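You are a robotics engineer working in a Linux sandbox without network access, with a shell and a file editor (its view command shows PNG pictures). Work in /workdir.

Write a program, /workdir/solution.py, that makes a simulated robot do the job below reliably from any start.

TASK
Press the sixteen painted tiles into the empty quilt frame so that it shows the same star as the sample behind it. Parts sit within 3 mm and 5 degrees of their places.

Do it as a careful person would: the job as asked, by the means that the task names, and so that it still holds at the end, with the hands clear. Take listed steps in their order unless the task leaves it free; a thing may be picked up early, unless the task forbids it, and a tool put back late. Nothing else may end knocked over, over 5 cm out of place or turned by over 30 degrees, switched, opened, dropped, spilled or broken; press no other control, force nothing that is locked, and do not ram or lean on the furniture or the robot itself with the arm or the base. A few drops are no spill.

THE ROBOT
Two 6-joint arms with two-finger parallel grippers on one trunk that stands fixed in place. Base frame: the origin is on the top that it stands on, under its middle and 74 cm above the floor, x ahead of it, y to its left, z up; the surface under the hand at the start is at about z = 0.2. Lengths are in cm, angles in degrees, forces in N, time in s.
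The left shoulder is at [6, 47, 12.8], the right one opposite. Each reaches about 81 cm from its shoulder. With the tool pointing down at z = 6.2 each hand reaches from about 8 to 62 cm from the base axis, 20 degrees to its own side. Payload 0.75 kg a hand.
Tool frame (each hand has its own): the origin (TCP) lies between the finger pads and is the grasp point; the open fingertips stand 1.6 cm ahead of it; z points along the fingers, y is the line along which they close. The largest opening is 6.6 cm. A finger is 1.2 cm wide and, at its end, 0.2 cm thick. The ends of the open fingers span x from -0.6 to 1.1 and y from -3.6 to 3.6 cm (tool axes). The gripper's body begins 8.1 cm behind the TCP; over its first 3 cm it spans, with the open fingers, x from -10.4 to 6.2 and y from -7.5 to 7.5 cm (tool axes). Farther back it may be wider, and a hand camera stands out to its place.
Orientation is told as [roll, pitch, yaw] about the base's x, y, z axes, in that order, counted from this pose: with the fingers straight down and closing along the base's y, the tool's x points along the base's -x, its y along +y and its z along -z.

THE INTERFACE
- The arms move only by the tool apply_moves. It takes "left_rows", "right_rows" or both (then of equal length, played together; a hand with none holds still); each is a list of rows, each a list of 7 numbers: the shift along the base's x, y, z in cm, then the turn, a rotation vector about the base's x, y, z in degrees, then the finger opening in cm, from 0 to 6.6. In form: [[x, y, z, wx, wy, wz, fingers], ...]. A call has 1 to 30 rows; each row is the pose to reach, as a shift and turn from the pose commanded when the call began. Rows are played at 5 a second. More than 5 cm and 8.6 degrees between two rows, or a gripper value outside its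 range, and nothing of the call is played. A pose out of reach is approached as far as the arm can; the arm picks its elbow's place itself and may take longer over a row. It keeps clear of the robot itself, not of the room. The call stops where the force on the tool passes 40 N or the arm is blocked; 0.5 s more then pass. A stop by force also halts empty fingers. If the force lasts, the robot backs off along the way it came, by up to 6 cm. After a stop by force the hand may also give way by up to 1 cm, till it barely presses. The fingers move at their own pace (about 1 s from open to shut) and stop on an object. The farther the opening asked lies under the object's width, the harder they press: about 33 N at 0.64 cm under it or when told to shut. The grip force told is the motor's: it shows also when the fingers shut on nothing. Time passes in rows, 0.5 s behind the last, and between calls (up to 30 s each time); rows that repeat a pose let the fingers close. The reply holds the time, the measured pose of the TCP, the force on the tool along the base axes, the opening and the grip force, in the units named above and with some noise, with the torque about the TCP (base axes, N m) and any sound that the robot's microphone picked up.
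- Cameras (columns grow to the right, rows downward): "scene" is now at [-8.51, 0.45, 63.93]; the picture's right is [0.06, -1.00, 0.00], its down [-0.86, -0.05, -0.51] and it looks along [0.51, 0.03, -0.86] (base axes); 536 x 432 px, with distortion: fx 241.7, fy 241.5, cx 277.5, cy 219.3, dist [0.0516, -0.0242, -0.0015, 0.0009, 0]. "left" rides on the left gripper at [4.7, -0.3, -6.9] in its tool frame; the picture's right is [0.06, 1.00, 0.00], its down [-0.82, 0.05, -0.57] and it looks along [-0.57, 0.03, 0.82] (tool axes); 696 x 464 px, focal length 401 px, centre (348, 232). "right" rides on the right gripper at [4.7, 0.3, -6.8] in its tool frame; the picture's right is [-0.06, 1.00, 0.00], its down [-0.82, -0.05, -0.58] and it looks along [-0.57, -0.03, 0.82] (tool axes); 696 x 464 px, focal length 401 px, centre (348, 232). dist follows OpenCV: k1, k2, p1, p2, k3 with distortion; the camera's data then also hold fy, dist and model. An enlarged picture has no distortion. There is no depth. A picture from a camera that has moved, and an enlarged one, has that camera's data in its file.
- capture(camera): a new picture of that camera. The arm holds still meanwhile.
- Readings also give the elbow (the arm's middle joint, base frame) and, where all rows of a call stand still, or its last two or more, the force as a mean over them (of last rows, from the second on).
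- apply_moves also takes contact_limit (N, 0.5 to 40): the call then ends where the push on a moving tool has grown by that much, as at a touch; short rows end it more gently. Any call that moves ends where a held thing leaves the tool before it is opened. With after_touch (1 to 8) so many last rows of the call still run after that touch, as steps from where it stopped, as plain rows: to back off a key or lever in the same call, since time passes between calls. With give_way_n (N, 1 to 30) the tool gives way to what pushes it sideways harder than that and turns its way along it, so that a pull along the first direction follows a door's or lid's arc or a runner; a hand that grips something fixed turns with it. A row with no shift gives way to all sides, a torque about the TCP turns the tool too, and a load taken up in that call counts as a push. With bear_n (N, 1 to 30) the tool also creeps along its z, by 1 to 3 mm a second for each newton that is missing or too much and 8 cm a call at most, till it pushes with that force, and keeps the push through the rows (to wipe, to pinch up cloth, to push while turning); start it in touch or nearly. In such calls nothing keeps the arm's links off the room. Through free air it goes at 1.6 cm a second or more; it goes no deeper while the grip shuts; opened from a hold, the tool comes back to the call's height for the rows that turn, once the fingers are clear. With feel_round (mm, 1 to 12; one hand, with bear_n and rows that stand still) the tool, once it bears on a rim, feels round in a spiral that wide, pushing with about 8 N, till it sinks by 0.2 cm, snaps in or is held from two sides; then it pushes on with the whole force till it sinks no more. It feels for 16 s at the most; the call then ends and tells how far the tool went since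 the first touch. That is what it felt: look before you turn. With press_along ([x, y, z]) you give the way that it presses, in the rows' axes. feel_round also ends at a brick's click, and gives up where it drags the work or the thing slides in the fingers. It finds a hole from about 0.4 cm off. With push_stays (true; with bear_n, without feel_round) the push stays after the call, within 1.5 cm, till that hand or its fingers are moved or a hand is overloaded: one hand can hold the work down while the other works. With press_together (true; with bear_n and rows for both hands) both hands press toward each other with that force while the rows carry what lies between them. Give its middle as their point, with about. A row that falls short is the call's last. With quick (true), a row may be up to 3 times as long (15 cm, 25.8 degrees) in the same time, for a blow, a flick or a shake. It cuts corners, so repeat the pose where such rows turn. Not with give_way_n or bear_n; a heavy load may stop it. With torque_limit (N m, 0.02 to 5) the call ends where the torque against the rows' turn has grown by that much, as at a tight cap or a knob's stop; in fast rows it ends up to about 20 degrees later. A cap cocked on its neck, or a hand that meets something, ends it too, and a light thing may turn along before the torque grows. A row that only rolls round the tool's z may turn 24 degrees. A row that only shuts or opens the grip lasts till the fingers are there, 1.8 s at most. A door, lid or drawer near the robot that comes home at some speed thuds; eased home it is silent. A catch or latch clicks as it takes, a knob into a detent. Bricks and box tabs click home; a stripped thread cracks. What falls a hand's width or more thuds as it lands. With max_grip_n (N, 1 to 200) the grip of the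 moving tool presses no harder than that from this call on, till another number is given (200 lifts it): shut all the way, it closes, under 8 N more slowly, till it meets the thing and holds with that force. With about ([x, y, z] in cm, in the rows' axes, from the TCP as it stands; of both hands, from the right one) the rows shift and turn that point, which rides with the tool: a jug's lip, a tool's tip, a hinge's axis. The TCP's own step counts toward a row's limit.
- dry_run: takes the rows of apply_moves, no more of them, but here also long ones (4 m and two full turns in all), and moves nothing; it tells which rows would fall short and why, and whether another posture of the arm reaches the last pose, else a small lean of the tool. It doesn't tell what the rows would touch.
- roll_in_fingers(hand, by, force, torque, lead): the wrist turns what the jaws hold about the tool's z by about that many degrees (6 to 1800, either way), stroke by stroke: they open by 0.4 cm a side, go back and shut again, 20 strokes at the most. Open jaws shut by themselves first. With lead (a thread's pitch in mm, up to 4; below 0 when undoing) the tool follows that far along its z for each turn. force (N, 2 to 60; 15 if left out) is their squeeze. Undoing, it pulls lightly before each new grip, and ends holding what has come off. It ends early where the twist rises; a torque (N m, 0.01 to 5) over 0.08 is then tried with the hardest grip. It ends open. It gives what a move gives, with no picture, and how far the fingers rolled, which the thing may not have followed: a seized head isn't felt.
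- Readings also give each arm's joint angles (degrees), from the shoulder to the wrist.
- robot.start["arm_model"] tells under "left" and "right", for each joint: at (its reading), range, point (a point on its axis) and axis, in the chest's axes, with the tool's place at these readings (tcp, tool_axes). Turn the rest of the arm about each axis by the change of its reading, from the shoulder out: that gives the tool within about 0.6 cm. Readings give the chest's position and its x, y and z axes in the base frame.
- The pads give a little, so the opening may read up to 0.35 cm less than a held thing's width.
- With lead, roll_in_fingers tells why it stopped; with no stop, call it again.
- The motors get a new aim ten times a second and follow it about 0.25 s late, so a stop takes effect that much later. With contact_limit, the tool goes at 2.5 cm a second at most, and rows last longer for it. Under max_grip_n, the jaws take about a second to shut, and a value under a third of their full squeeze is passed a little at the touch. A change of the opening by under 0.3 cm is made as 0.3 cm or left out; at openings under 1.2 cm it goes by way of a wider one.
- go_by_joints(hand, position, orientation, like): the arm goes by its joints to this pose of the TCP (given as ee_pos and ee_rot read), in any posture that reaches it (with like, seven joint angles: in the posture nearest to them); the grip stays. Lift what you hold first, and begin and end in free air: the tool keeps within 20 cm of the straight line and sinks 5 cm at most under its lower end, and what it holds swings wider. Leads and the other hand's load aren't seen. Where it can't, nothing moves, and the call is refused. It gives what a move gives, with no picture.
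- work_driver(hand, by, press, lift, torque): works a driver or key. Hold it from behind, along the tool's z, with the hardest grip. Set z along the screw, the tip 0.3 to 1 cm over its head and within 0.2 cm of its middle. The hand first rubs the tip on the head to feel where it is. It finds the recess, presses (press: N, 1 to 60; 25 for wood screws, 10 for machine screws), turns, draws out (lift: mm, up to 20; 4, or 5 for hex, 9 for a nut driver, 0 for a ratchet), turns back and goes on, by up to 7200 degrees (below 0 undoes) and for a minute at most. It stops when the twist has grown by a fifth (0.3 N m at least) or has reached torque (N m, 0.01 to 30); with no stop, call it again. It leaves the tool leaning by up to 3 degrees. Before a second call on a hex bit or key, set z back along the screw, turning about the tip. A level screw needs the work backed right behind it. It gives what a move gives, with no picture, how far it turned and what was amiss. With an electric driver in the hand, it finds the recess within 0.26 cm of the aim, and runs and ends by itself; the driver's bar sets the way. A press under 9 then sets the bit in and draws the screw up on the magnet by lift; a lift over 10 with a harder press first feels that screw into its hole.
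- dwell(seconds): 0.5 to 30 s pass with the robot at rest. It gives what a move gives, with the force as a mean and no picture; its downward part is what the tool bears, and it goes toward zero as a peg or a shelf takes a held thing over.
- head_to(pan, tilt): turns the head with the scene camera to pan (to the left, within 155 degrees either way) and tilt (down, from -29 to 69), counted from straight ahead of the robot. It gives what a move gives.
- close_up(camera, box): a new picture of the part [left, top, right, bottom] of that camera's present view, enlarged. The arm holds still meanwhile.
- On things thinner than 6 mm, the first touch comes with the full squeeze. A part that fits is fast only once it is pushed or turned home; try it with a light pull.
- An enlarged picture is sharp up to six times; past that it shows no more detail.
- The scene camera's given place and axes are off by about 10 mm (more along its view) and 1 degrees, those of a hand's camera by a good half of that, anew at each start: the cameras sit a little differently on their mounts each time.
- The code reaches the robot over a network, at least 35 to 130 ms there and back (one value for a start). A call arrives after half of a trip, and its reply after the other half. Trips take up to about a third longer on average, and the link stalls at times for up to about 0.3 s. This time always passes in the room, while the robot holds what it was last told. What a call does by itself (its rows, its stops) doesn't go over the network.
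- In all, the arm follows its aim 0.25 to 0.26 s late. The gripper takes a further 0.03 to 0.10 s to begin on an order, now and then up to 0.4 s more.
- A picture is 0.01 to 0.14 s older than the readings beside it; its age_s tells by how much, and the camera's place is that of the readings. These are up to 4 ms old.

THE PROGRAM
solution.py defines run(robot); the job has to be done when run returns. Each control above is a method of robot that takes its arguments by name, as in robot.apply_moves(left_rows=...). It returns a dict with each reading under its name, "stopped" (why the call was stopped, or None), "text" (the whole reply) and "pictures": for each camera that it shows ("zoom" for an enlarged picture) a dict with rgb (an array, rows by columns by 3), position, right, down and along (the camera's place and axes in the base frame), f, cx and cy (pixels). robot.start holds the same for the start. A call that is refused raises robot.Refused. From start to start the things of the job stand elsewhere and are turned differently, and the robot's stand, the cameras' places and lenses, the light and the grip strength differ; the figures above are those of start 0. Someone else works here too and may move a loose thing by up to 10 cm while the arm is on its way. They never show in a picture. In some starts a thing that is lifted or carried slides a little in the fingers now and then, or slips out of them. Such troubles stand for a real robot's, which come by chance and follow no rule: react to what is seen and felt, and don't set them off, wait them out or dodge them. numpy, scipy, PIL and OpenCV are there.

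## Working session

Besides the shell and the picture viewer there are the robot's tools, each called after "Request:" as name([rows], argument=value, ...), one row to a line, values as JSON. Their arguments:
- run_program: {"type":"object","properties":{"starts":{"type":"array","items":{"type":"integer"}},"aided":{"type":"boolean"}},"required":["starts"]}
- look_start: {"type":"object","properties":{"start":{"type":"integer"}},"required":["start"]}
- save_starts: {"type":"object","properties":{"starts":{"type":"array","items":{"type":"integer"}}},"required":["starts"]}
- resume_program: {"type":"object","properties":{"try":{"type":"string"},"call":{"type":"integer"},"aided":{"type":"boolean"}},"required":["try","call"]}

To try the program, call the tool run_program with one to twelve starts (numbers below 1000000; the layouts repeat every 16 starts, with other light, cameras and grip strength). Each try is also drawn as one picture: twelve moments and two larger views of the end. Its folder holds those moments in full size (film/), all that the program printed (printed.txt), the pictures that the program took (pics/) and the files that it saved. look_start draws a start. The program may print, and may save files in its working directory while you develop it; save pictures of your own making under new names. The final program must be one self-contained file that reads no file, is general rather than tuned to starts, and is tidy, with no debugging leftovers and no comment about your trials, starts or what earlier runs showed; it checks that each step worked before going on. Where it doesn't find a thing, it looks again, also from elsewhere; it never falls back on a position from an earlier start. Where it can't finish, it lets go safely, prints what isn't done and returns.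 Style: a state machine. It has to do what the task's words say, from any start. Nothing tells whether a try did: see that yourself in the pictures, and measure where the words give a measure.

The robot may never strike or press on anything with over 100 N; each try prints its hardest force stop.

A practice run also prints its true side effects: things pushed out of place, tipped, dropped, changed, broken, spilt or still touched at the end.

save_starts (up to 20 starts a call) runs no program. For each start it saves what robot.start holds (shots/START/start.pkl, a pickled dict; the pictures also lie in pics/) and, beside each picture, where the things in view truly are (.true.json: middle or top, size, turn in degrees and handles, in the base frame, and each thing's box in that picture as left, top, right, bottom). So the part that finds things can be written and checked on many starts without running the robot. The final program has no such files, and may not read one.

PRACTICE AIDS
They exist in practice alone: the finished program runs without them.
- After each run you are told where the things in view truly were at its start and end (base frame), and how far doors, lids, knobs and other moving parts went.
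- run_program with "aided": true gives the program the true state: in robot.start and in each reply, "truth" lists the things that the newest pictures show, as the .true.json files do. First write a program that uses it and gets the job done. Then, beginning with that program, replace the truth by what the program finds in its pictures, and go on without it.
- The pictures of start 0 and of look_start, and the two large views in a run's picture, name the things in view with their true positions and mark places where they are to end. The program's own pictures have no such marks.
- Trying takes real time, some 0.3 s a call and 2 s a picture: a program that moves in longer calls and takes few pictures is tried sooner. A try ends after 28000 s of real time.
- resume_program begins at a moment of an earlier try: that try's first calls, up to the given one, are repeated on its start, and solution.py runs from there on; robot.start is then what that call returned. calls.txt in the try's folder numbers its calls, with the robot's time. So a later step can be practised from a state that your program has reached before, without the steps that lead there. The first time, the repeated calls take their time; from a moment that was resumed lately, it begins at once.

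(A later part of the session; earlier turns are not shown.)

Request:
run_program(starts=[0], aided=true)

```text
start 0: the program ran to its end; ended at 11 s after 12 calls; force stops 0; side effects: none; picture: runs/003_start0/film.png
truly, at the start (base frame, cm): green and cream tile middle [15.5, 12.4, 1.0], turned -68.0 degrees; green and cream tile middle [25.3, -36.3, 1.0], turned -96.0 degrees; green and cream tile middle [41.4, 32.9, 1.0], turned 66.0 degrees; green and cream tile middle [32.0, 31.7, 1.0], turned -90.0 degrees; red and cream tile middle [22.6, -25.7, 1.0], turned -41.0 degrees; red and cream tile middle [41.3, -18.5, 1.0], turned -17.0 degrees; red and cream tile middle [20.1, 27.7, 1.0], turned -114.0 degrees; red and cream tile middle [28.8, 19.3, 1.0], turned -170.0 degrees; red and cream tile middle [35.7, 43.4, 1.0], turned -62.0 degrees; red and cream tile middle [46.3, 23.5, 1.0], turned 143.0 degrees; red and cream tile middle [42.4, -33.7, 1.0], turned 178.0 degrees; red and cream tile middle [32.7, -18.9, 1.0], turned 164.0 degrees; blue and yellow tile middle [33.9, -28.9, 1.0], turned 84.0 degrees; blue and yellow tile middle [28.2, 39.7, 1.0], turned -81.0 degrees; blue and yellow tile middle [49.7, -23.0, 1.0], turned -56.0 degrees; blue and yellow tile middle [20.5, -15.8, 1.0], turned 50.0 degrees
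truly, at the end (base frame, cm): green and cream tile middle [15.5, 12.4, 1.0], turned -68.0 degrees; green and cream tile middle [25.3, -36.3, 1.0], turned -96.0 degrees; green and cream tile middle [41.4, 32.9, 1.0], turned 66.0 degrees; green and cream tile middle [32.0, 31.7, 1.0], turned -90.0 degrees; red and cream tile middle [22.6, -25.7, 1.0], turned -41.0 degrees; red and cream tile middle [41.3, -18.5, 1.0], turned -17.0 degrees; red and cream tile middle [20.1, 27.7, 1.0], turned -114.0 degrees; red and cream tile middle [28.8, 19.3, 1.0], turned -170.0 degrees; red and cream tile middle [35.7, 43.4, 1.0], turned -62.0 degrees; red and cream tile middle [46.3, 23.5, 1.0], turned 143.0 degrees; red and cream tile middle [42.4, -33.7, 1.0], turned 178.0 degrees; red and cream tile middle [32.7, -18.9, 1.0], turned 164.0 degrees; blue and yellow tile middle [33.9, -28.9, 1.0], turned 84.0 degrees; blue and yellow tile middle [28.2, 39.7, 1.0], turned -81.0 degrees; blue and yellow tile middle [49.7, -23.0, 1.0], turned -56.0 degrees; blue and yellow tile middle [20.5, -15.8, 1.0], turned 50.0 degrees
nother posture of the arm reaches the last pose)', 'right hand would fall short': 'row 6, 7, 8, 9, 10, 11, 12, 13, 14, 15 (row 6: joint 6 at its end (1 is at the shoulder); short by 0.1 cm and 6.0 degrees; another posture of the arm reaches the last pose)', 'truth': [{'name': 'green and cream tile', 'centre': [15.5, 12.4, 1.0], 'size': [4.6, 4.6, 1.9], 'yaw': -68.0, 'tilt': 0, 'foot_top_z': [0.0, 1.9]}, {'name': 'green and cream tile', 'centre': [25.3, -36.3, 1.0], 'size': [4.6, 4.6, 1.9], 'yaw': -96.0, 'tilt': 0, 'foot_top_z': [0.0, 1.9]}, {'name': 'green and cream tile', 'centre': [41.4, 32.9, 1.0], 'size': [4.6, 4.6, 1.9], 'yaw': 66.0, 'tilt': 0, 'foot_top_z':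 [0.0, 1.9]}, {'name': 'green and cream tile', 'centre': [32.0, 31.7, 1.0], 'size': [4.6, 4.6, 1.9], 'yaw': -90.0, 'tilt': 0, 'foot_top_z': [0.0, 1.9]}, {'name': 'red and cream tile', 'centre': [22.6, -25.7, 1.0], 'size': [4.6, 4.6, 1.9], 'yaw': -41.0, 'tilt': 0, 'foot_top_z': [0.0, 1.9]}, {'name': 'red and cream tile', 'centre': [41.3, -18.5, 1.0], 'size': [4.6, 4.6, 1.9], 'yaw': -17.0, 'tilt': 0, 'foot_top_z': [0.0, 1.9]}, {'name': 'red and cream tile', 'centre': [20.1, 27.7, 1.0], 'size': [4.6, 4.6, 1.9], 'yaw': -114.0, 'tilt': 0, 'foot_top_z': [0.0, 1.9]}, {'name': 'red and cream tile', 'centre': [28.8, 19.3, 1.0], 'size': [4.6, 4.6, 1.9], 'yaw': -170.0, 'tilt': 0, 'foot_top_z': [0.0, 1.9]}, {'name': 'red and cream tile', 'centre': [35.7, 43.4, 1.0], 'size': [4.6, 4.6, 1.9], 'yaw': -62.0, 'tilt': 0, 'foot_top_z': [0.0, 1.9]}, {'name': 'red and cream tile', 'centre': [46.3, 23.5, 1.0], 'size': [4.6, 4.6, 1.9], 'yaw': 143.0, 'tilt': 0, 'foot_top_z': [0.0, 1.9]}, {'name': 'red and cream tile', 'centre': [42.4, -33.7, 1.0], 'size': [4.6, 4.6, 1.9], 'yaw': 178.0, 'tilt': 0, 'foot_top_z': [0.0, 1.9]}, {'name': 'red and cream tile', 'centre': [32.7, -18.9, 1.0], 'size': [4.6, 4.6, 1.9], 'yaw': 164.0, 'tilt': 0, 'foot_top_z': [0.0, 1.9]}, {'name': 'blue and yellow tile', 'centre': [33.9, -28.9, 1.0], 'size': [4.6, 4.6, 1.9], 'yaw': 84.0, 'tilt': 0, 'foot_top_z': [0.0, 1.9]}, {'name': 'blue and yellow tile', 'centre': [28.2, 39.7, 1.0], 'size': [4.6, 4.6, 1.9], 'yaw': -81.0, 'tilt': 0, 'foot_top_z': [0.0, 1.9]}, {'name': 'blue and yellow tile', 'centre': [49.7, -23.0, 1.0], 'size': [4.6, 4.6, 1.9], 'yaw': -56.0, 'tilt': 0, 'foot_top_z': [0.0, 1.9]}, {'name': 'blue and yellow tile', 'centre': [20.5, -15.8, 1.0], 'size': [4.6, 4.6, 1.9], 'yaw': 50.0, 'tilt': 0, 'foot_top_z': [0.0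, 1.9]}], 'pictures': {}}
```

```bash
cd /workdir; ls -R runs/003_start0; cut -c1-330 runs/003_start0/printed.txt | grep -v '^truth' | head -120; cat runs/003_start0/calls.txt | cut -c1-200
```

```text
runs/003_start0:
calls.txt
film
film.png
log.pkl
pics
printed.txt
solution.py

runs/003_start0/film:
00_0s.png
01_0s.png
02_5s.png
03_5s.png
04_5s.png
05_5s.png
06_5s.png
07_11s.png
08_11s.png
09_11s.png
10_11s.png
11_11s.png

runs/003_start0/pics:
000_left.json
000_left.png
000_right.json
000_right.png
000_scene.json
000_scene.png
004_scene.json
004_scene.png
005_zoom.json
005_zoom.png
006_zoom.json
006_zoom.png
008_right.json
008_right.png
011_right.json
011_right.png
012_zoom.json
012_zoom.png
time: 4.0
left_ee_pos: [28.11, 39.93, 22.38]
left_ee_rot: [0.3, 0.7, -0.2]
left_contact_force: [4.6, -3.9, 3.1]
left_mean force: [5.45, -3.29, 2.77]
left_wrist_torque: [-0.03, -0.1, 0.15]
left_grip_width: 6.6
left_grasp_force: 0.1
left_joint angles: [17.8, -23.5, 0.0, 114.1, 0.0, 90.2, 17.5]
left_elbow: [-0.2, 48.99, 42.69]
right_ee_pos: [27.95, -39.58, 22.85]
right_ee_rot: [-0.3, 0.6, 0.5]
right_contact_force: [6.6, 4.1, 3.5]
right_mean force: [5.77, 3.66, 3.56]
right_wrist_torque: [0.09, -0.07, -0.11]
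right_grip_width: 6.6
right_grasp_force: 0.1
right_joint angles: [18.8, -23.7, 0.0, 113.4, -0.1, 90.9, 18.2]
right_elbow: [-0.22, -49.11, 42.7]
left joints allow a turn about the tool's z of: [190.0, -150.0]
right joints allow a turn about the tool's z of: [150.0, -190.0]
chest position: [0.01, 0.0, 12.79]
chest axes: [[1.0, 0.0, 0.0], [0.0, 1.0, 0.0], [0.0, 0.0, 1.0]]
head pan, tilt: [3.5, 59.4]
[]
time: 5.1
left_ee_pos: [28.1, 39.93, 22.37]
left_ee_rot: [0.3, 0.8, -0.2]
left_contact_force: [4.8, -3.2, 2.4]
left_wrist_torque: [-0.04, -0.1, 0.1]
left_grip_width: 6.6
left_grasp_force: 0.2
left_joint angles: [17.8, -23.5, 0.0, 114.2, 0.0, 90.2, 17.5]
left_elbow: [-0.2, 48.99, 42.69]
right_ee_pos: [27.93, -39.59, 22.84]
right_ee_rot: [-0.3, 0.6, 0.5]
right_contact_force: [5.9, 4.2, 3.8]
right_wrist_torque: [0.04, -0.1, -0.14]
right_grip_width: 6.6
right_grasp_force: 0.0
right_joint angles: [18.7, -23.7, 0.0, 113.4, -0.1, 91.0, 18.2]
right_elbow: [-0.22, -49.11, 42.7]
chest position: [0.01, 0.0, 12.79]
chest axes: [[1.0, 0.0, 0.0], [0.0, 1.0, 0.0], [0.0, 0.0, 1.0]]
head pan, tilt: [0.1, 52.0]
taken
3.38 times; it has an f, cx and cy of its own
3.35 times; it has an f, cx and cy of its own
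time: 8.9
left_ee_pos: [28.06, 39.96, 22.34]
left_ee_rot: [0.3, 0.8, -0.2]
left_contact_force: [5.0, -3.3, 2.4]
left_mean force: [4.27, -2.8, 1.68]
left_wrist_torque: [-0.03, -0.11, 0.1]
left_grip_width: 6.6
left_grasp_force: 0.1
left_joint angles: [17.8, -23.5, 0.0, 114.2, 0.0, 90.2, 17.5]
left_elbow: [-0.2, 48.99, 42.69]
right_ee_pos: [24.17, -2.36, 18.34]
right_ee_rot: [-1.2, 0.5, 0.6]
right_contact_force: [-5.8, -13.6, -5.3]
right_mean force: [-4.55, -13.09, -4.82]
right_wrist_torque: [0.1, -0.13, 0.14]
right_grip_width: 6.6
right_grasp_force: 0.0
right_joint angles: [67.8, 26.4, 0.0, 61.1, 0.1, 93.8, 67.2]
right_elbow: [13.0, -29.68, 37.0]
right joints allow a turn about the tool's z of: [100.0, -240.0]
chest position: [0.01, 0.0, 12.79]
chest axes: [[1.0, 0.0, 0.0], [0.0, 1.0, 0.0], [0.0, 0.0, 1.0]]
head pan, tilt: [0.1, 52.0]
[]
time: 10.8
left_ee_pos: [28.05, 39.96, 22.33]
left_ee_rot: [0.3, 0.8, -0.2]
left_contact_force: [3.9, -1.6, 1.7]
left_mean force: [4.21, -2.49, 1.84]
left_wrist_torque: [-0.04, -0.09, 0.12]
left_grip_width: 6.6
left_grasp_force: 0.1
left_joint angles: [17.7, -23.5, 0.0, 114.3, 0.0, 90.2, 17.5]
left_elbow: [-0.2, 48.99, 42.69]
right_ee_pos: [29.8, -2.11, 9.8]
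right_ee_rot: [-0.6, 0.3, 0.5]
right_contact_force: [-1.3, 0.9, 3.8]
right_mean force: [0.11, 1.75, 3.48]
right_wrist_torque: [-0.12, 0.02, -0.13]
right_grip_width: 6.6
right_grasp_force: 0.0
right_joint angles: [62.1, 33.3, 0.0, 66.0, 0.1, 81.3, 61.5]
right_elbow: [15.99, -28.1, 34.61]
right joints allow a turn about the tool's z of: [110.0, -230.0]
chest position: [0.01, 0.0, 12.79]
chest axes: [[1.0, 0.0, 0.0], [0.0, 1.0, 0.0], [0.0, 0.0, 1.0]]
head pan, tilt: [0.1, 52.0]
[]
{'stopped': None, 'text': 'right hand would fall short: row 12, 13, 14, 15, 16, 17, 18 (row 12: joint 6 at its end (1 is at the shoulder); short by 0.2 cm and 3.0 degrees; another posture of the arm reaches the last pose)', 'right hand would fall short': 'row 12, 13, 14, 15, 16, 17, 18 (row 12: joint 6 at its end (1 is at the sh
{'stopped': None, 'text': 'right hand would fall short: row 6, 7, 8, 9, 10, 11, 12, 13, 14, 15 (row 6: joint 6 at its end (1 is at the shoulder); short by 0.1 cm and 6.0 degrees; another posture of the arm reaches the last pose)', 'right hand would fall short': 'row 6, 7, 8, 9, 10, 11, 12, 13, 14, 15 (row 6: joint 6 at its end (
1 4.0 s apply_moves
2 5.1 s head_to
3 5.2 s capture
4 5.3 s close_up
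5 5.3 s close_up
6 8.9 s apply_moves
7 9.0 s capture
8 10.8 s apply_moves
9 10.8 s capture
10 10.9 s close_up
11 11.0 s dry_run
12 11.1 s dry_run
```

```bash
cd /workdir; python3 -c "
import cv2,numpy as np
d='runs/003_start0/pics/'
ims=[cv2.imread(d+n+'.png') for n in ['004_scene','005_zoom','006_zoom','008_right','011_right','012_zoom']]
print([i.shape for i in ims])
ims=[cv2.copyMakeBorder(i,0,480-i.shape[0],0,700-i.shape[1],0) for i in ims]
cv2.imwrite('dev/a.png',np.vstack([np.hstack(ims[:3]),np.hstack(ims[3:])]))
"; cat runs/003_start0/pics/006_zoom.json
```

```text
[(432, 536, 3), (434, 536, 3), (434, 536, 3), (464, 696, 3), (464, 696, 3), (464, 696, 3)]
{"position": [-7.57, 0.01, 64.95], "right": [0.0013, -1.0, 0.0], "down": [-0.7883, -0.0011, -0.6153], "along": [0.6152, 0.0008, -0.7883], "f": 809.0, "cx": 259.9, "cy": 197.7, "age_s": 0.078}
```

View /workdir/dev/a.png

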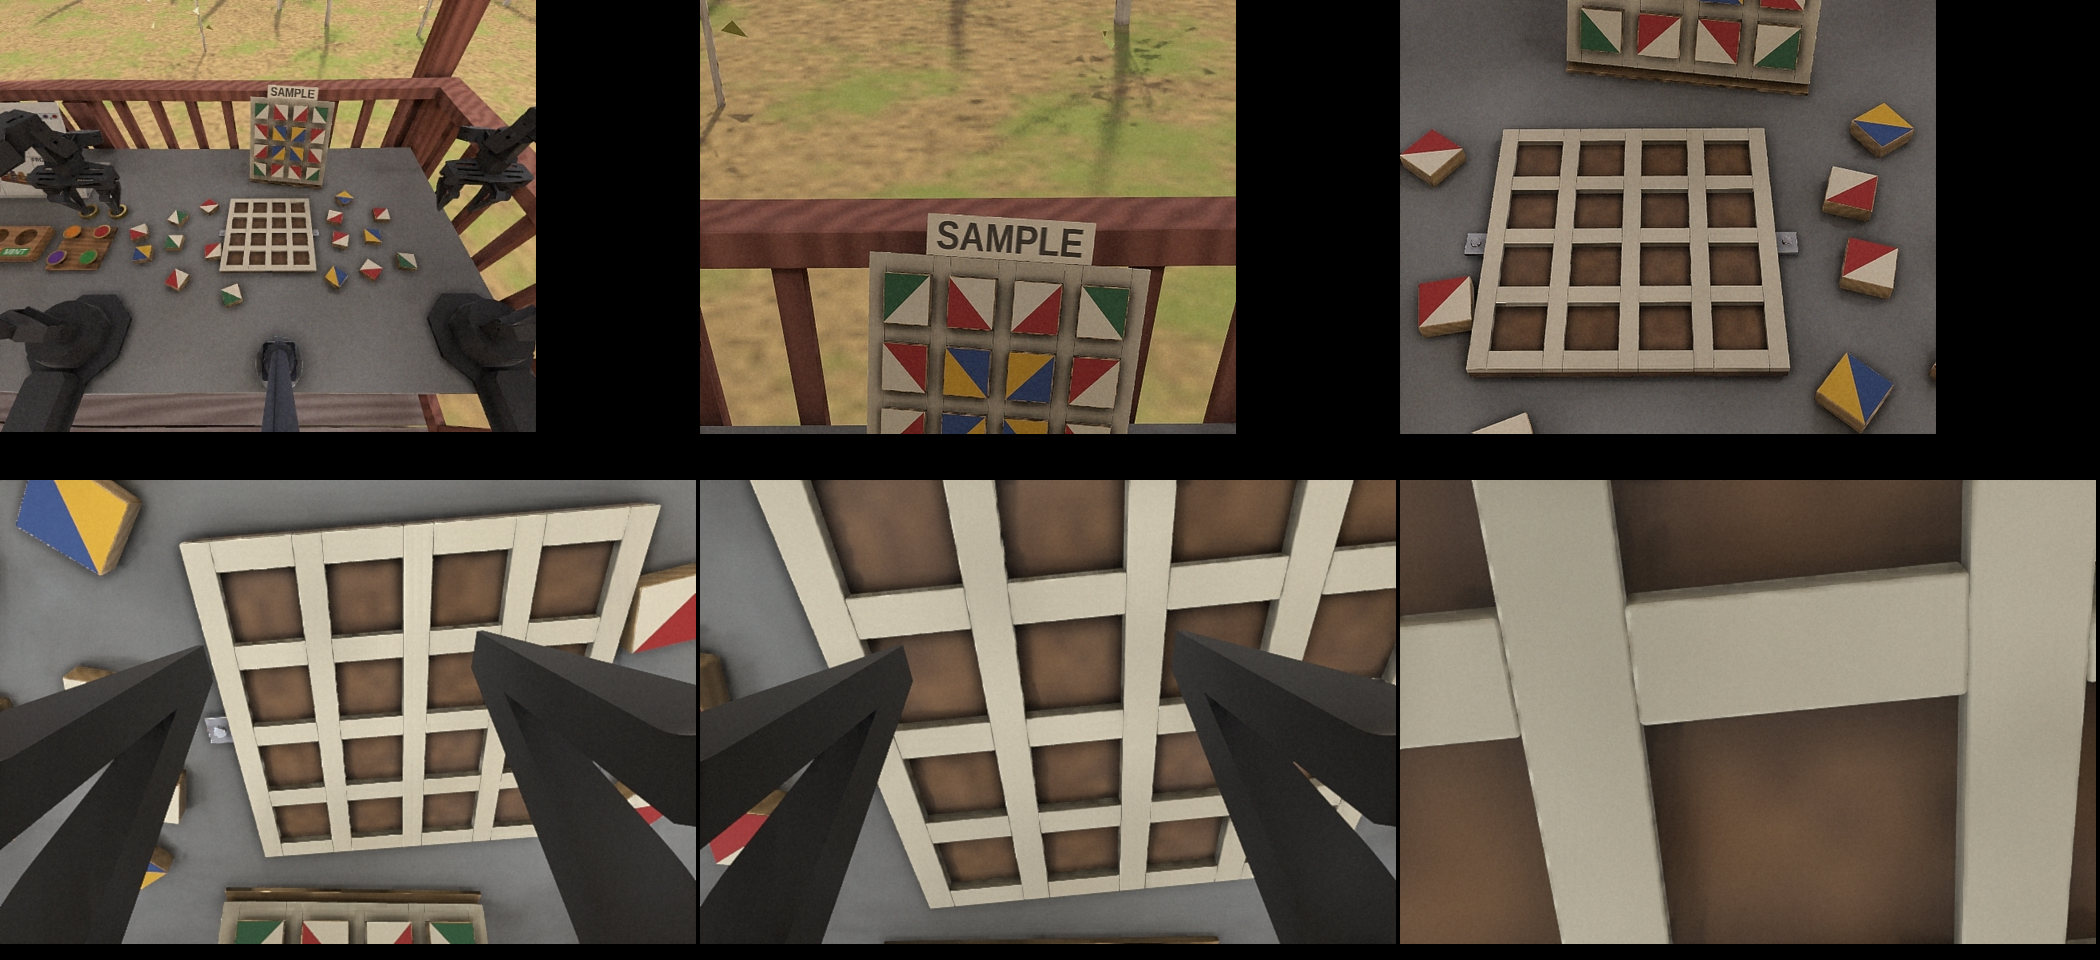

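View /workdir/runs/003_start0/film.png

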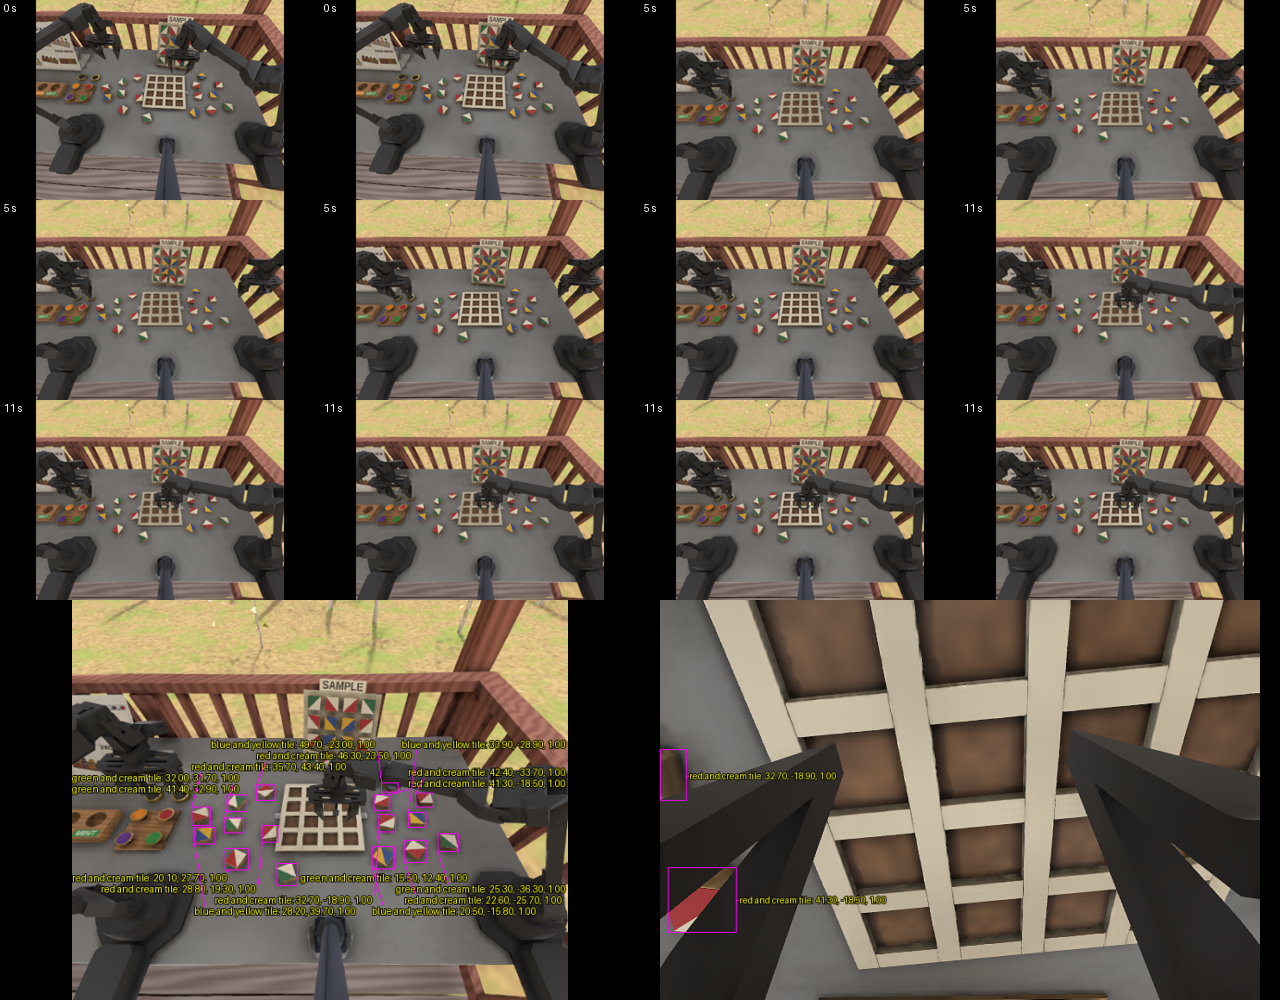

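```bash
cd /workdir; cat > dev/q1.py <<'E'
import pickle, numpy as np, cv2, json
from scipy.spatial.transform import Rotation as Rot
np.set_printoptions(precision=3,suppress=True,linewidth=200)
R0=np.diag([-1.,1,-1])
for s in range(16):
    st=pickle.load(open(f'shots/{s}/start.pkl','rb'))
    for h in ['left','right']:
        p=st['pictures'][h]
        R=Rot.from_euler('xyz',st[h+'_ee_rot'],degrees=True).as_matrix()@R0
        C=np.array([p['right'],p['down'],p['along']]).T
        if s<5: print(s,h,p['rgb'].shape,p['f'],p['cx'],p['cy'],p.get('dist'),R.T@(p['position']-np.array(st[h+'_ee_pos'])),(R.T@C).T.ravel())
    m=st['arm_model']['right'];P=np.array(m['point'])
    print(s,st['pictures']['left']['f'],st['pictures']['right']['f'],st['chest position'],P[1],np.linalg.norm(P[3]-P[1]).round(2),np.linalg.norm(P[5]-P[3]).round(2),np.linalg.norm(np.array(m['tcp'])-P[5]).round(2), st['text'].count('\n'))
E
python3 dev/q1.py
python3 -c "
import cv2,numpy as np
d='runs/003_start0/pics/'
a=cv2.imread(d+'011_right.png');b=cv2.imread(d+'008_right.png')
c=[cv2.resize(x,None,fx=7,fy=7,interpolation=cv2.INTER_CUBIC) for x in [b[140:240,140:240],b[130:230,450:550]]]
e=cv2.resize(b[0:100,0:200],None,fx=7,fy=7,interpolation=cv2.INTER_CUBIC)
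cv2.imwrite('dev/a.png',np.vstack([np.hstack(c),e]))
"
```

```text
0 left (464, 696, 3) 400.9 348.0 232.0 None [ 4.838 -0.255 -6.809] [ 0.06   0.998  0.001 -0.816  0.049 -0.575 -0.574  0.034  0.818]
0 right (464, 696, 3) 400.9 348.0 232.0 None [ 4.745  0.307 -6.874] [-0.06   0.998 -0.    -0.816 -0.049 -0.576 -0.575 -0.034  0.817]
0 400.9 400.9 [0.01, 0.0, 12.79] [  6. -47.   0.] 30.59 30.0 19.98 19
1 left (464, 696, 3) 400.9 348.0 232.0 None [ 4.783 -0.214 -6.822] [ 0.059  0.998  0.001 -0.816  0.048 -0.575 -0.574  0.033  0.818]
1 right (464, 696, 3) 400.9 348.0 232.0 None [ 4.729  0.309 -6.859] [-0.061  0.998 -0.    -0.816 -0.05  -0.575 -0.574 -0.035  0.818]
1 400.9 400.9 [-0.01, 0.0, 12.82] [  6. -47.   0.] 30.58 30.0 19.98 19
2 left (464, 696, 3) 400.9 348.0 232.0 None [ 4.592 -0.288 -6.84 ] [ 0.06   0.998  0.001 -0.817  0.05  -0.575 -0.574  0.034  0.818]
2 right (464, 696, 3) 400.9 348.0 232.0 None [ 4.689  0.258 -6.878] [-0.06   0.998 -0.    -0.817 -0.05  -0.575 -0.574 -0.034  0.818]
2 400.9 400.9 [0.0, -0.02, 12.8] [  6. -47.   0.] 30.59 30.0 19.97 19
3 left (464, 696, 3) 400.9 348.0 232.0 None [ 4.607 -0.23  -6.822] [ 0.059  0.998  0.    -0.818  0.049 -0.574 -0.573  0.034  0.819]
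3 right (464, 696, 3) 400.9 348.0 232.0 None [ 4.671  0.269 -6.85 ] [-0.06   0.998 -0.    -0.817 -0.049 -0.574 -0.573 -0.034  0.819]
3 400.9 400.9 [-0.0, 0.01, 12.78] [  6. -47.   0.] 30.59 30.0 19.98 19
4 left (464, 696, 3) 400.9 348.0 232.0 None [ 4.754 -0.185 -6.819] [ 0.06   0.998  0.002 -0.816  0.05  -0.576 -0.575  0.033  0.818]
4 right (464, 696, 3) 400.9 348.0 232.0 None [ 4.725  0.325 -6.843] [-0.058  0.998  0.002 -0.816 -0.047 -0.576 -0.575 -0.035  0.818]
4 400.9 400.9 [0.0, -0.0, 12.81] [  6. -47.   0.] 30.59 30.0 19.98 19
5 400.9 400.9 [0.0, -0.02, 12.81] [  6. -47.   0.] 30.59 30.01 19.97 19
6 400.9 400.9 [0.01, -0.01, 12.79] [  6. -47.   0.] 30.59 30.0 19.98 19
7 400.9 400.9 [0.0, 0.01, 12.81] [  6. -47.   0.] 30.59 30.0 19.97 19
8 400.9 400.9 [-0.01, 0.0, 12.81] [  6. -47.   0.] 30.59 30.0 19.97 19
9 400.9 400.9 [0.0, 0.0, 12.8] [  6. -47.   0.] 30.59 29.99 19.98 19
10 400.9 400.9 [0.01, -0.0, 12.8] [  6. -47.   0.] 30.59 29.99 19.97 19
11 400.9 400.9 [-0.0, -0.0, 12.8] [  6. -47.   0.] 30.59 29.99 19.98 19
12 400.9 400.9 [-0.02, 0.01, 12.8] [  6. -47.   0.] 30.59 30.0 19.98 19
13 400.9 400.9 [-0.0, 0.02, 12.8] [  6. -47.   0.] 30.58 30.0 19.97 19
14 400.9 400.9 [-0.01, -0.0, 12.8] [  6. -47.   0.] 30.58 30.0 19.97 19
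15 400.9 400.9 [-0.0, -0.0, 12.81] [  6. -47.   0.] 30.59 30.0 19.97 19
```

View /workdir/dev/a.png

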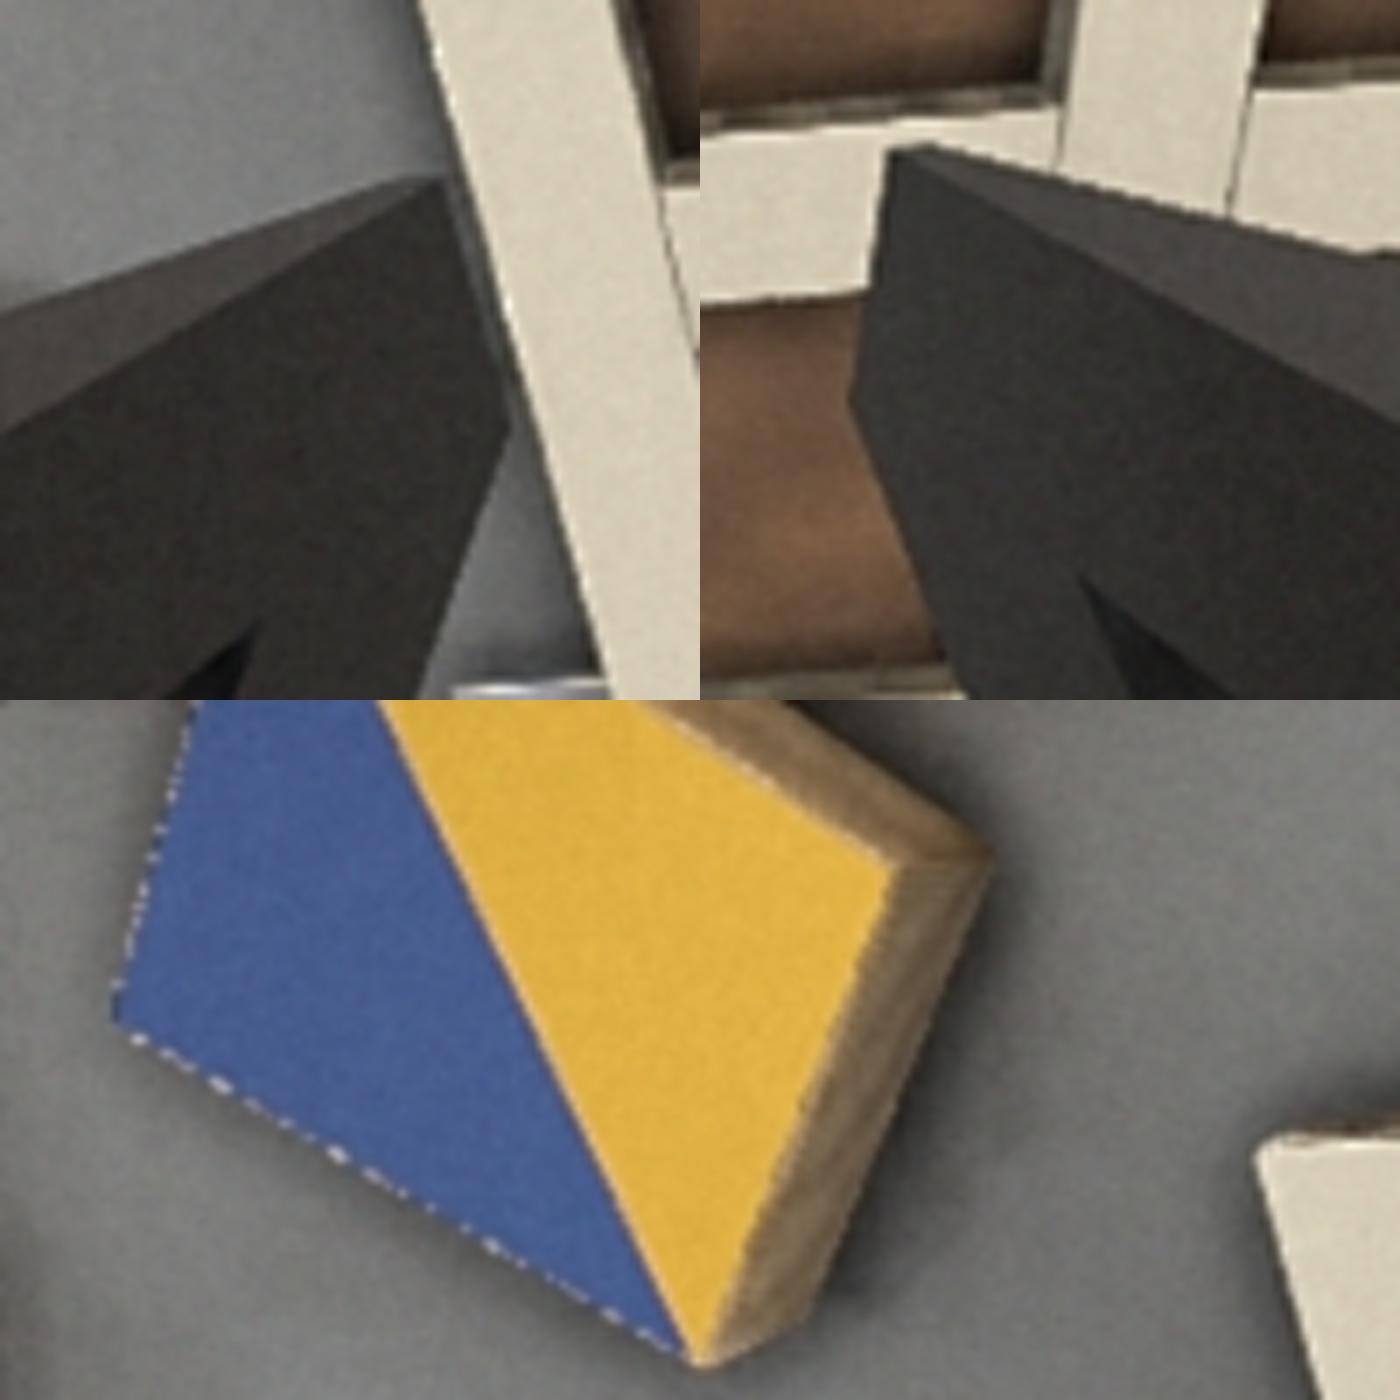

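```bash
cd /workdir; cat > dev/geo.py <<'E'
import pickle, numpy as np, cv2, json
from scipy.spatial.transform import Rotation as Rot
from scipy.ndimage import map_coordinates, gaussian_filter1d
from scipy.optimize import least_squares
np.set_printoptions(precision=3,suppress=True,linewidth=200)
def load(d,n):
    j=json.load(open(f'{d}/{n}.json')); j['rgb']=cv2.imread(f'{d}/{n}.png')[:,:,::-1].copy(); return j
def K(p): return np.array([[p['f'],0,p['cx']-.5],[0,p['f'],p['cy']-.5],[0,0,1]])
def proj(p,x,P):
    Q=Rot.from_rotvec(x[:3]).apply(P)+x[3:6]; return Q[:,:2]/Q[:,2:]*p['f']+[p['cx']-.5,p['cy']-.5]
def samples():
    S=[]
    for i in range(4):
      for j in range(4):
        for n in [(1,0),(-1,0),(0,1),(0,-1)]:
          for t in np.linspace(-.8,.8,9): S.append((i-1.5,j-1.5,n[0],n[1],t,0))
    for n in [(1,0),(-1,0),(0,1),(0,-1)]:
        for t in np.linspace(-.95,.95,40): S.append((0,0,n[0],n[1],t,1))
    return np.array(S)
S=samples()
def pts(g,cam,mode):
    pitch=6.6; s,d,o=g
    h=np.where(S[:,5]==1,o/2,s/2)
    n=S[:,2:4]; t=np.c_[-n[:,1],n[:,0]]
    P=S[:,:2]*pitch+n*h[:,None]+t*(S[:,4]*h)[:,None]
    vis=(((cam[:2]-P)*n).sum(1)<0)&(S[:,5]==0)
    return np.c_[P,np.zeros(len(P))],np.c_[t,np.zeros(len(P))],vis
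def fit(p,corners,name):
    o=28.3/2
    W=np.array([[o,o,0],[o,-o,0],[-o,-o,0],[-o,o,0]],float)
    ok,r,t=cv2.solvePnP(W,np.array(corners,float),K(p),None,flags=cv2.SOLVEPNP_IPPE)
    x=np.r_[r.ravel(),t.ravel(),4.75,0.6,28.3]
    g=p['rgb'].astype(float).sum(2)/3
    for rad in [6,4,3,2,2]:
        cam=-Rot.from_rotvec(x[:3]).inv().apply(x[3:6])
        P,T,vis=pts(x[6:],cam,0)
        u=proj(p,x,P); tt=proj(p,x,P+T*.01)-u; tt/=np.linalg.norm(tt,axis=1)[:,None]; N=np.c_[-tt[:,1],tt[:,0]]
        n3=np.c_[S[:,2:4],np.zeros(len(S))]*np.where(S[:,5]==1,-1,1)[:,None]
        N*=np.sign(((proj(p,x,P+n3*.01)-u)*N).sum(1))[:,None]
        k=np.arange(-rad-1,rad+1.01,.25)
        q=u[:,None]+N[:,None]*k[None,:,None]
        pr=sum(map_coordinates(g,[q[...,1]+a*tt[:,1:2],q[...,0]+a*tt[:,0:1]],order=1,cval=np.nan) for a in (-1,0,1))/3
        gr=gaussian_filter1d(pr,2.5,axis=1,order=1); good=~np.isnan(gr).any(1); gr=np.nan_to_num(gr)
        i=gr[:,4:-4].argmax(1)+4; a,b,c=[gr[np.arange(len(i)),i+e] for e in(-1,0,1)]
        off=k[i]+.25*np.clip(.5*(a-c)/(a-2*b+c-1e-9),-1,1); good&=b>3
        m=u+N*off[:,None]
        def res(x):
            P,_,_=pts(x[6:],cam,0); return ((proj(p,x,P)-m)*N).sum(1)
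        sel=good&~vis if name=='occ' else good
        x=least_squares(lambda x:np.r_[res(x)[sel],x[7]-.6],x,loss='cauchy',f_scale=.3).x
    r=res(x)
    R=np.array([p['right'],p['down'],p['along']]).T
    print(name,'s,d,o',x[6:],'centre',R@x[3:6]+p['position'],'normal',R@Rot.from_rotvec(x[:3]).apply([0,0,1]),'rms',np.median(abs(r[sel])),'vis res',np.median(r[good&vis]),'hid',np.median(r[good&~vis&(S[:,5]==0)]))
    return x
if __name__=='__main__':
  d='runs/003_start0/pics'
  for nm in ['occ','all']:
    x=fit(load(d,'006_zoom'),[(104,129),(365,128),(389,369),(67,369)],nm)
    p=load(d,'008_right')
    x=fit(p,[(560,352),(266,376),(180,64),(660,25)],nm)
E
python3 dev/geo.py
```

```text
occ s,d,o [ 4.857  0.6   28.114] centre [37.951  2.863  0.637] normal [-0.005  0.005  1.   ] rms 0.06763644800053562 vis res 0.1294727243096947 hid -0.002286760247941837
occ s,d,o [ 4.82   0.6   28.164] centre [38.058  1.7    0.314] normal [-0.043  0.059  0.997] rms 0.0812701423158421 vis res -0.20764757313494592 hid 0.0021003229229571464
all s,d,o [ 4.847  0.6   28.141] centre [38.004  2.864  0.562] normal [-0.006  0.004  1.   ] rms 0.11178045118382803 vis res 0.03555919773812487 hid -0.03653197086724806
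all s,d,o [ 4.836  0.6   28.149] centre [38.057  1.702  0.332] normal [-0.042  0.059  0.997] rms 0.11754564003183128 vis res -0.018240253333712073 hid 0.013023695806313513
```

```bash
cd /workdir; cat > solution.py <<'E'
import numpy as np, pickle
from scipy.spatial.transform import Rotation as Rot
def run(robot):
    log=[]
    st={h:[np.array(robot.start[h+'_ee_pos']),np.zeros(3)] for h in('left','right')}
    last=[robot.start]
    def go(h,p,e,hold=2,tag=''):
        p=np.array(p,float);e=np.array(e,float)
        while True:
            p0,e0=st[h]
            fr=min(1,150/max(1e-6,np.linalg.norm(e-e0)))
            p1=p0+(p-p0)*fr; e1=e0+(e-e0)*fr
            n=int(max(1,np.ceil(np.linalg.norm(p1-p0)/3),np.ceil(np.linalg.norm(e1-e0)/7)))
            R0=Rot.from_euler('xyz',e0,degrees=True)
            rows=[]
            for i in range(1,n+1+hold):
                a=min(i,n)/n
                rows.append(list((p1-p0)*a)+list((Rot.from_euler('xyz',e0+(e1-e0)*a,degrees=True)*R0.inv()).as_rotvec(degrees=True))+[6.6])
            r=robot.apply_moves(**{h+'_rows':rows}); st[h]=[p1,e1]
            if r['stopped']: print(r['stopped'])
            if fr==1: break
        r.pop('truth',None); r.pop('pictures',None)
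        log.append(dict(h=h,p=p,e=e,r=r,tag=tag)); return r
    def pic(h):
        r=robot.capture(camera=h); log[-1]['pic']=r['pictures'][h]; log[-1]['keys']=list(r.keys())
    go('left',[25,50,25],[0,0,0]); go('right',[25,-50,25],[0,0,0])
    rs=np.random.RandomState(0)
    for h,sg in (('right',-1),('left',1)):
        for yaw in (0,-90*-sg,0,90*-sg,180*-sg):
            for k in range(4):
                c=np.array([35,sg*4]); d=np.array([np.cos(np.radians(yaw)),np.sin(np.radians(yaw))])
                xy=c-d*4+rs.uniform(-4,4,2)
                lean=-rs.uniform(0,18)*np.sign(d@[1,-sg])
                go(h,[xy[0],xy[1],rs.uniform(9,15)],[0,lean,yaw+rs.uniform(-10,10)],tag='cal'); pic(h)
        p=np.array([31,sg*4,8.]); e=np.array([0,-5,0])
        go(h,p+[0,0,5],e); go(h,p,e,tag='fine'); pic(h)
        for ax in range(3):
            for k,v in enumerate([.1,.2,.3,.4,.6,.8,1.0,.9,.8,.7,.6,.4,.2,0]):
                d=np.zeros(3); d[ax]=v
                go(h,p+d,e,hold=1,tag=f'fine{ax}')
                if h=='right' and k%2==0 or k in(6,13): pic(h)
        go(h,p+[0,0,10],e)
        go(h,[25,sg*50,25],[0,0,0])
    pickle.dump(log,open('log.pkl','wb'))
E
```

```text
(no output)
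```

Request:
run_program(starts=[0])

```text
start 0: the program ran to its end; ended at 204 s after 208 calls; force stops 0; side effects: none; picture: runs/004_start0/film.png
truly, at the start (base frame, cm): green and cream tile middle [15.5, 12.4, 1.0], turned -68.0 degrees; green and cream tile middle [25.3, -36.3, 1.0], turned -96.0 degrees; green and cream tile middle [41.4, 32.9, 1.0], turned 66.0 degrees; green and cream tile middle [32.0, 31.7, 1.0], turned -90.0 degrees; red and cream tile middle [22.6, -25.7, 1.0], turned -41.0 degrees; red and cream tile middle [41.3, -18.5, 1.0], turned -17.0 degrees; red and cream tile middle [20.1, 27.7, 1.0], turned -114.0 degrees; red and cream tile middle [28.8, 19.3, 1.0], turned -170.0 degrees; red and cream tile middle [35.7, 43.4, 1.0], turned -62.0 degrees; red and cream tile middle [46.3, 23.5, 1.0], turned 143.0 degrees; red and cream tile middle [42.4, -33.7, 1.0], turned 178.0 degrees; red and cream tile middle [32.7, -18.9, 1.0], turned 164.0 degrees; blue and yellow tile middle [33.9, -28.9, 1.0], turned 84.0 degrees; blue and yellow tile middle [28.2, 39.7, 1.0], turned -81.0 degrees; blue and yellow tile middle [49.7, -23.0, 1.0], turned -56.0 degrees; blue and yellow tile middle [20.5, -15.8, 1.0], turned 50.0 degrees
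truly, at the end (base frame, cm): green and cream tile middle [15.5, 12.4, 1.0], turned -68.0 degrees; green and cream tile middle [25.3, -36.3, 1.0], turned -96.0 degrees; green and cream tile middle [41.4, 32.9, 1.0], turned 66.0 degrees; green and cream tile middle [32.0, 31.7, 1.0], turned -90.0 degrees; red and cream tile middle [22.6, -25.7, 1.0], turned -41.0 degrees; red and cream tile middle [41.3, -18.5, 1.0], turned -17.0 degrees; red and cream tile middle [20.1, 27.7, 1.0], turned -114.0 degrees; red and cream tile middle [28.8, 19.3, 1.0], turned -170.0 degrees; red and cream tile middle [35.7, 43.4, 1.0], turned -62.0 degrees; red and cream tile middle [46.3, 23.5, 1.0], turned 143.0 degrees; red and cream tile middle [42.4, -33.7, 1.0], turned 178.0 degrees; red and cream tile middle [32.7, -18.9, 1.0], turned 164.0 degrees; blue and yellow tile middle [33.9, -28.9, 1.0], turned 84.0 degrees; blue and yellow tile middle [28.2, 39.7, 1.0], turned -81.0 degrees; blue and yellow tile middle [49.7, -23.0, 1.0], turned -56.0 degrees; blue and yellow tile middle [20.5, -15.8, 1.0], turned 50.0 degrees
```

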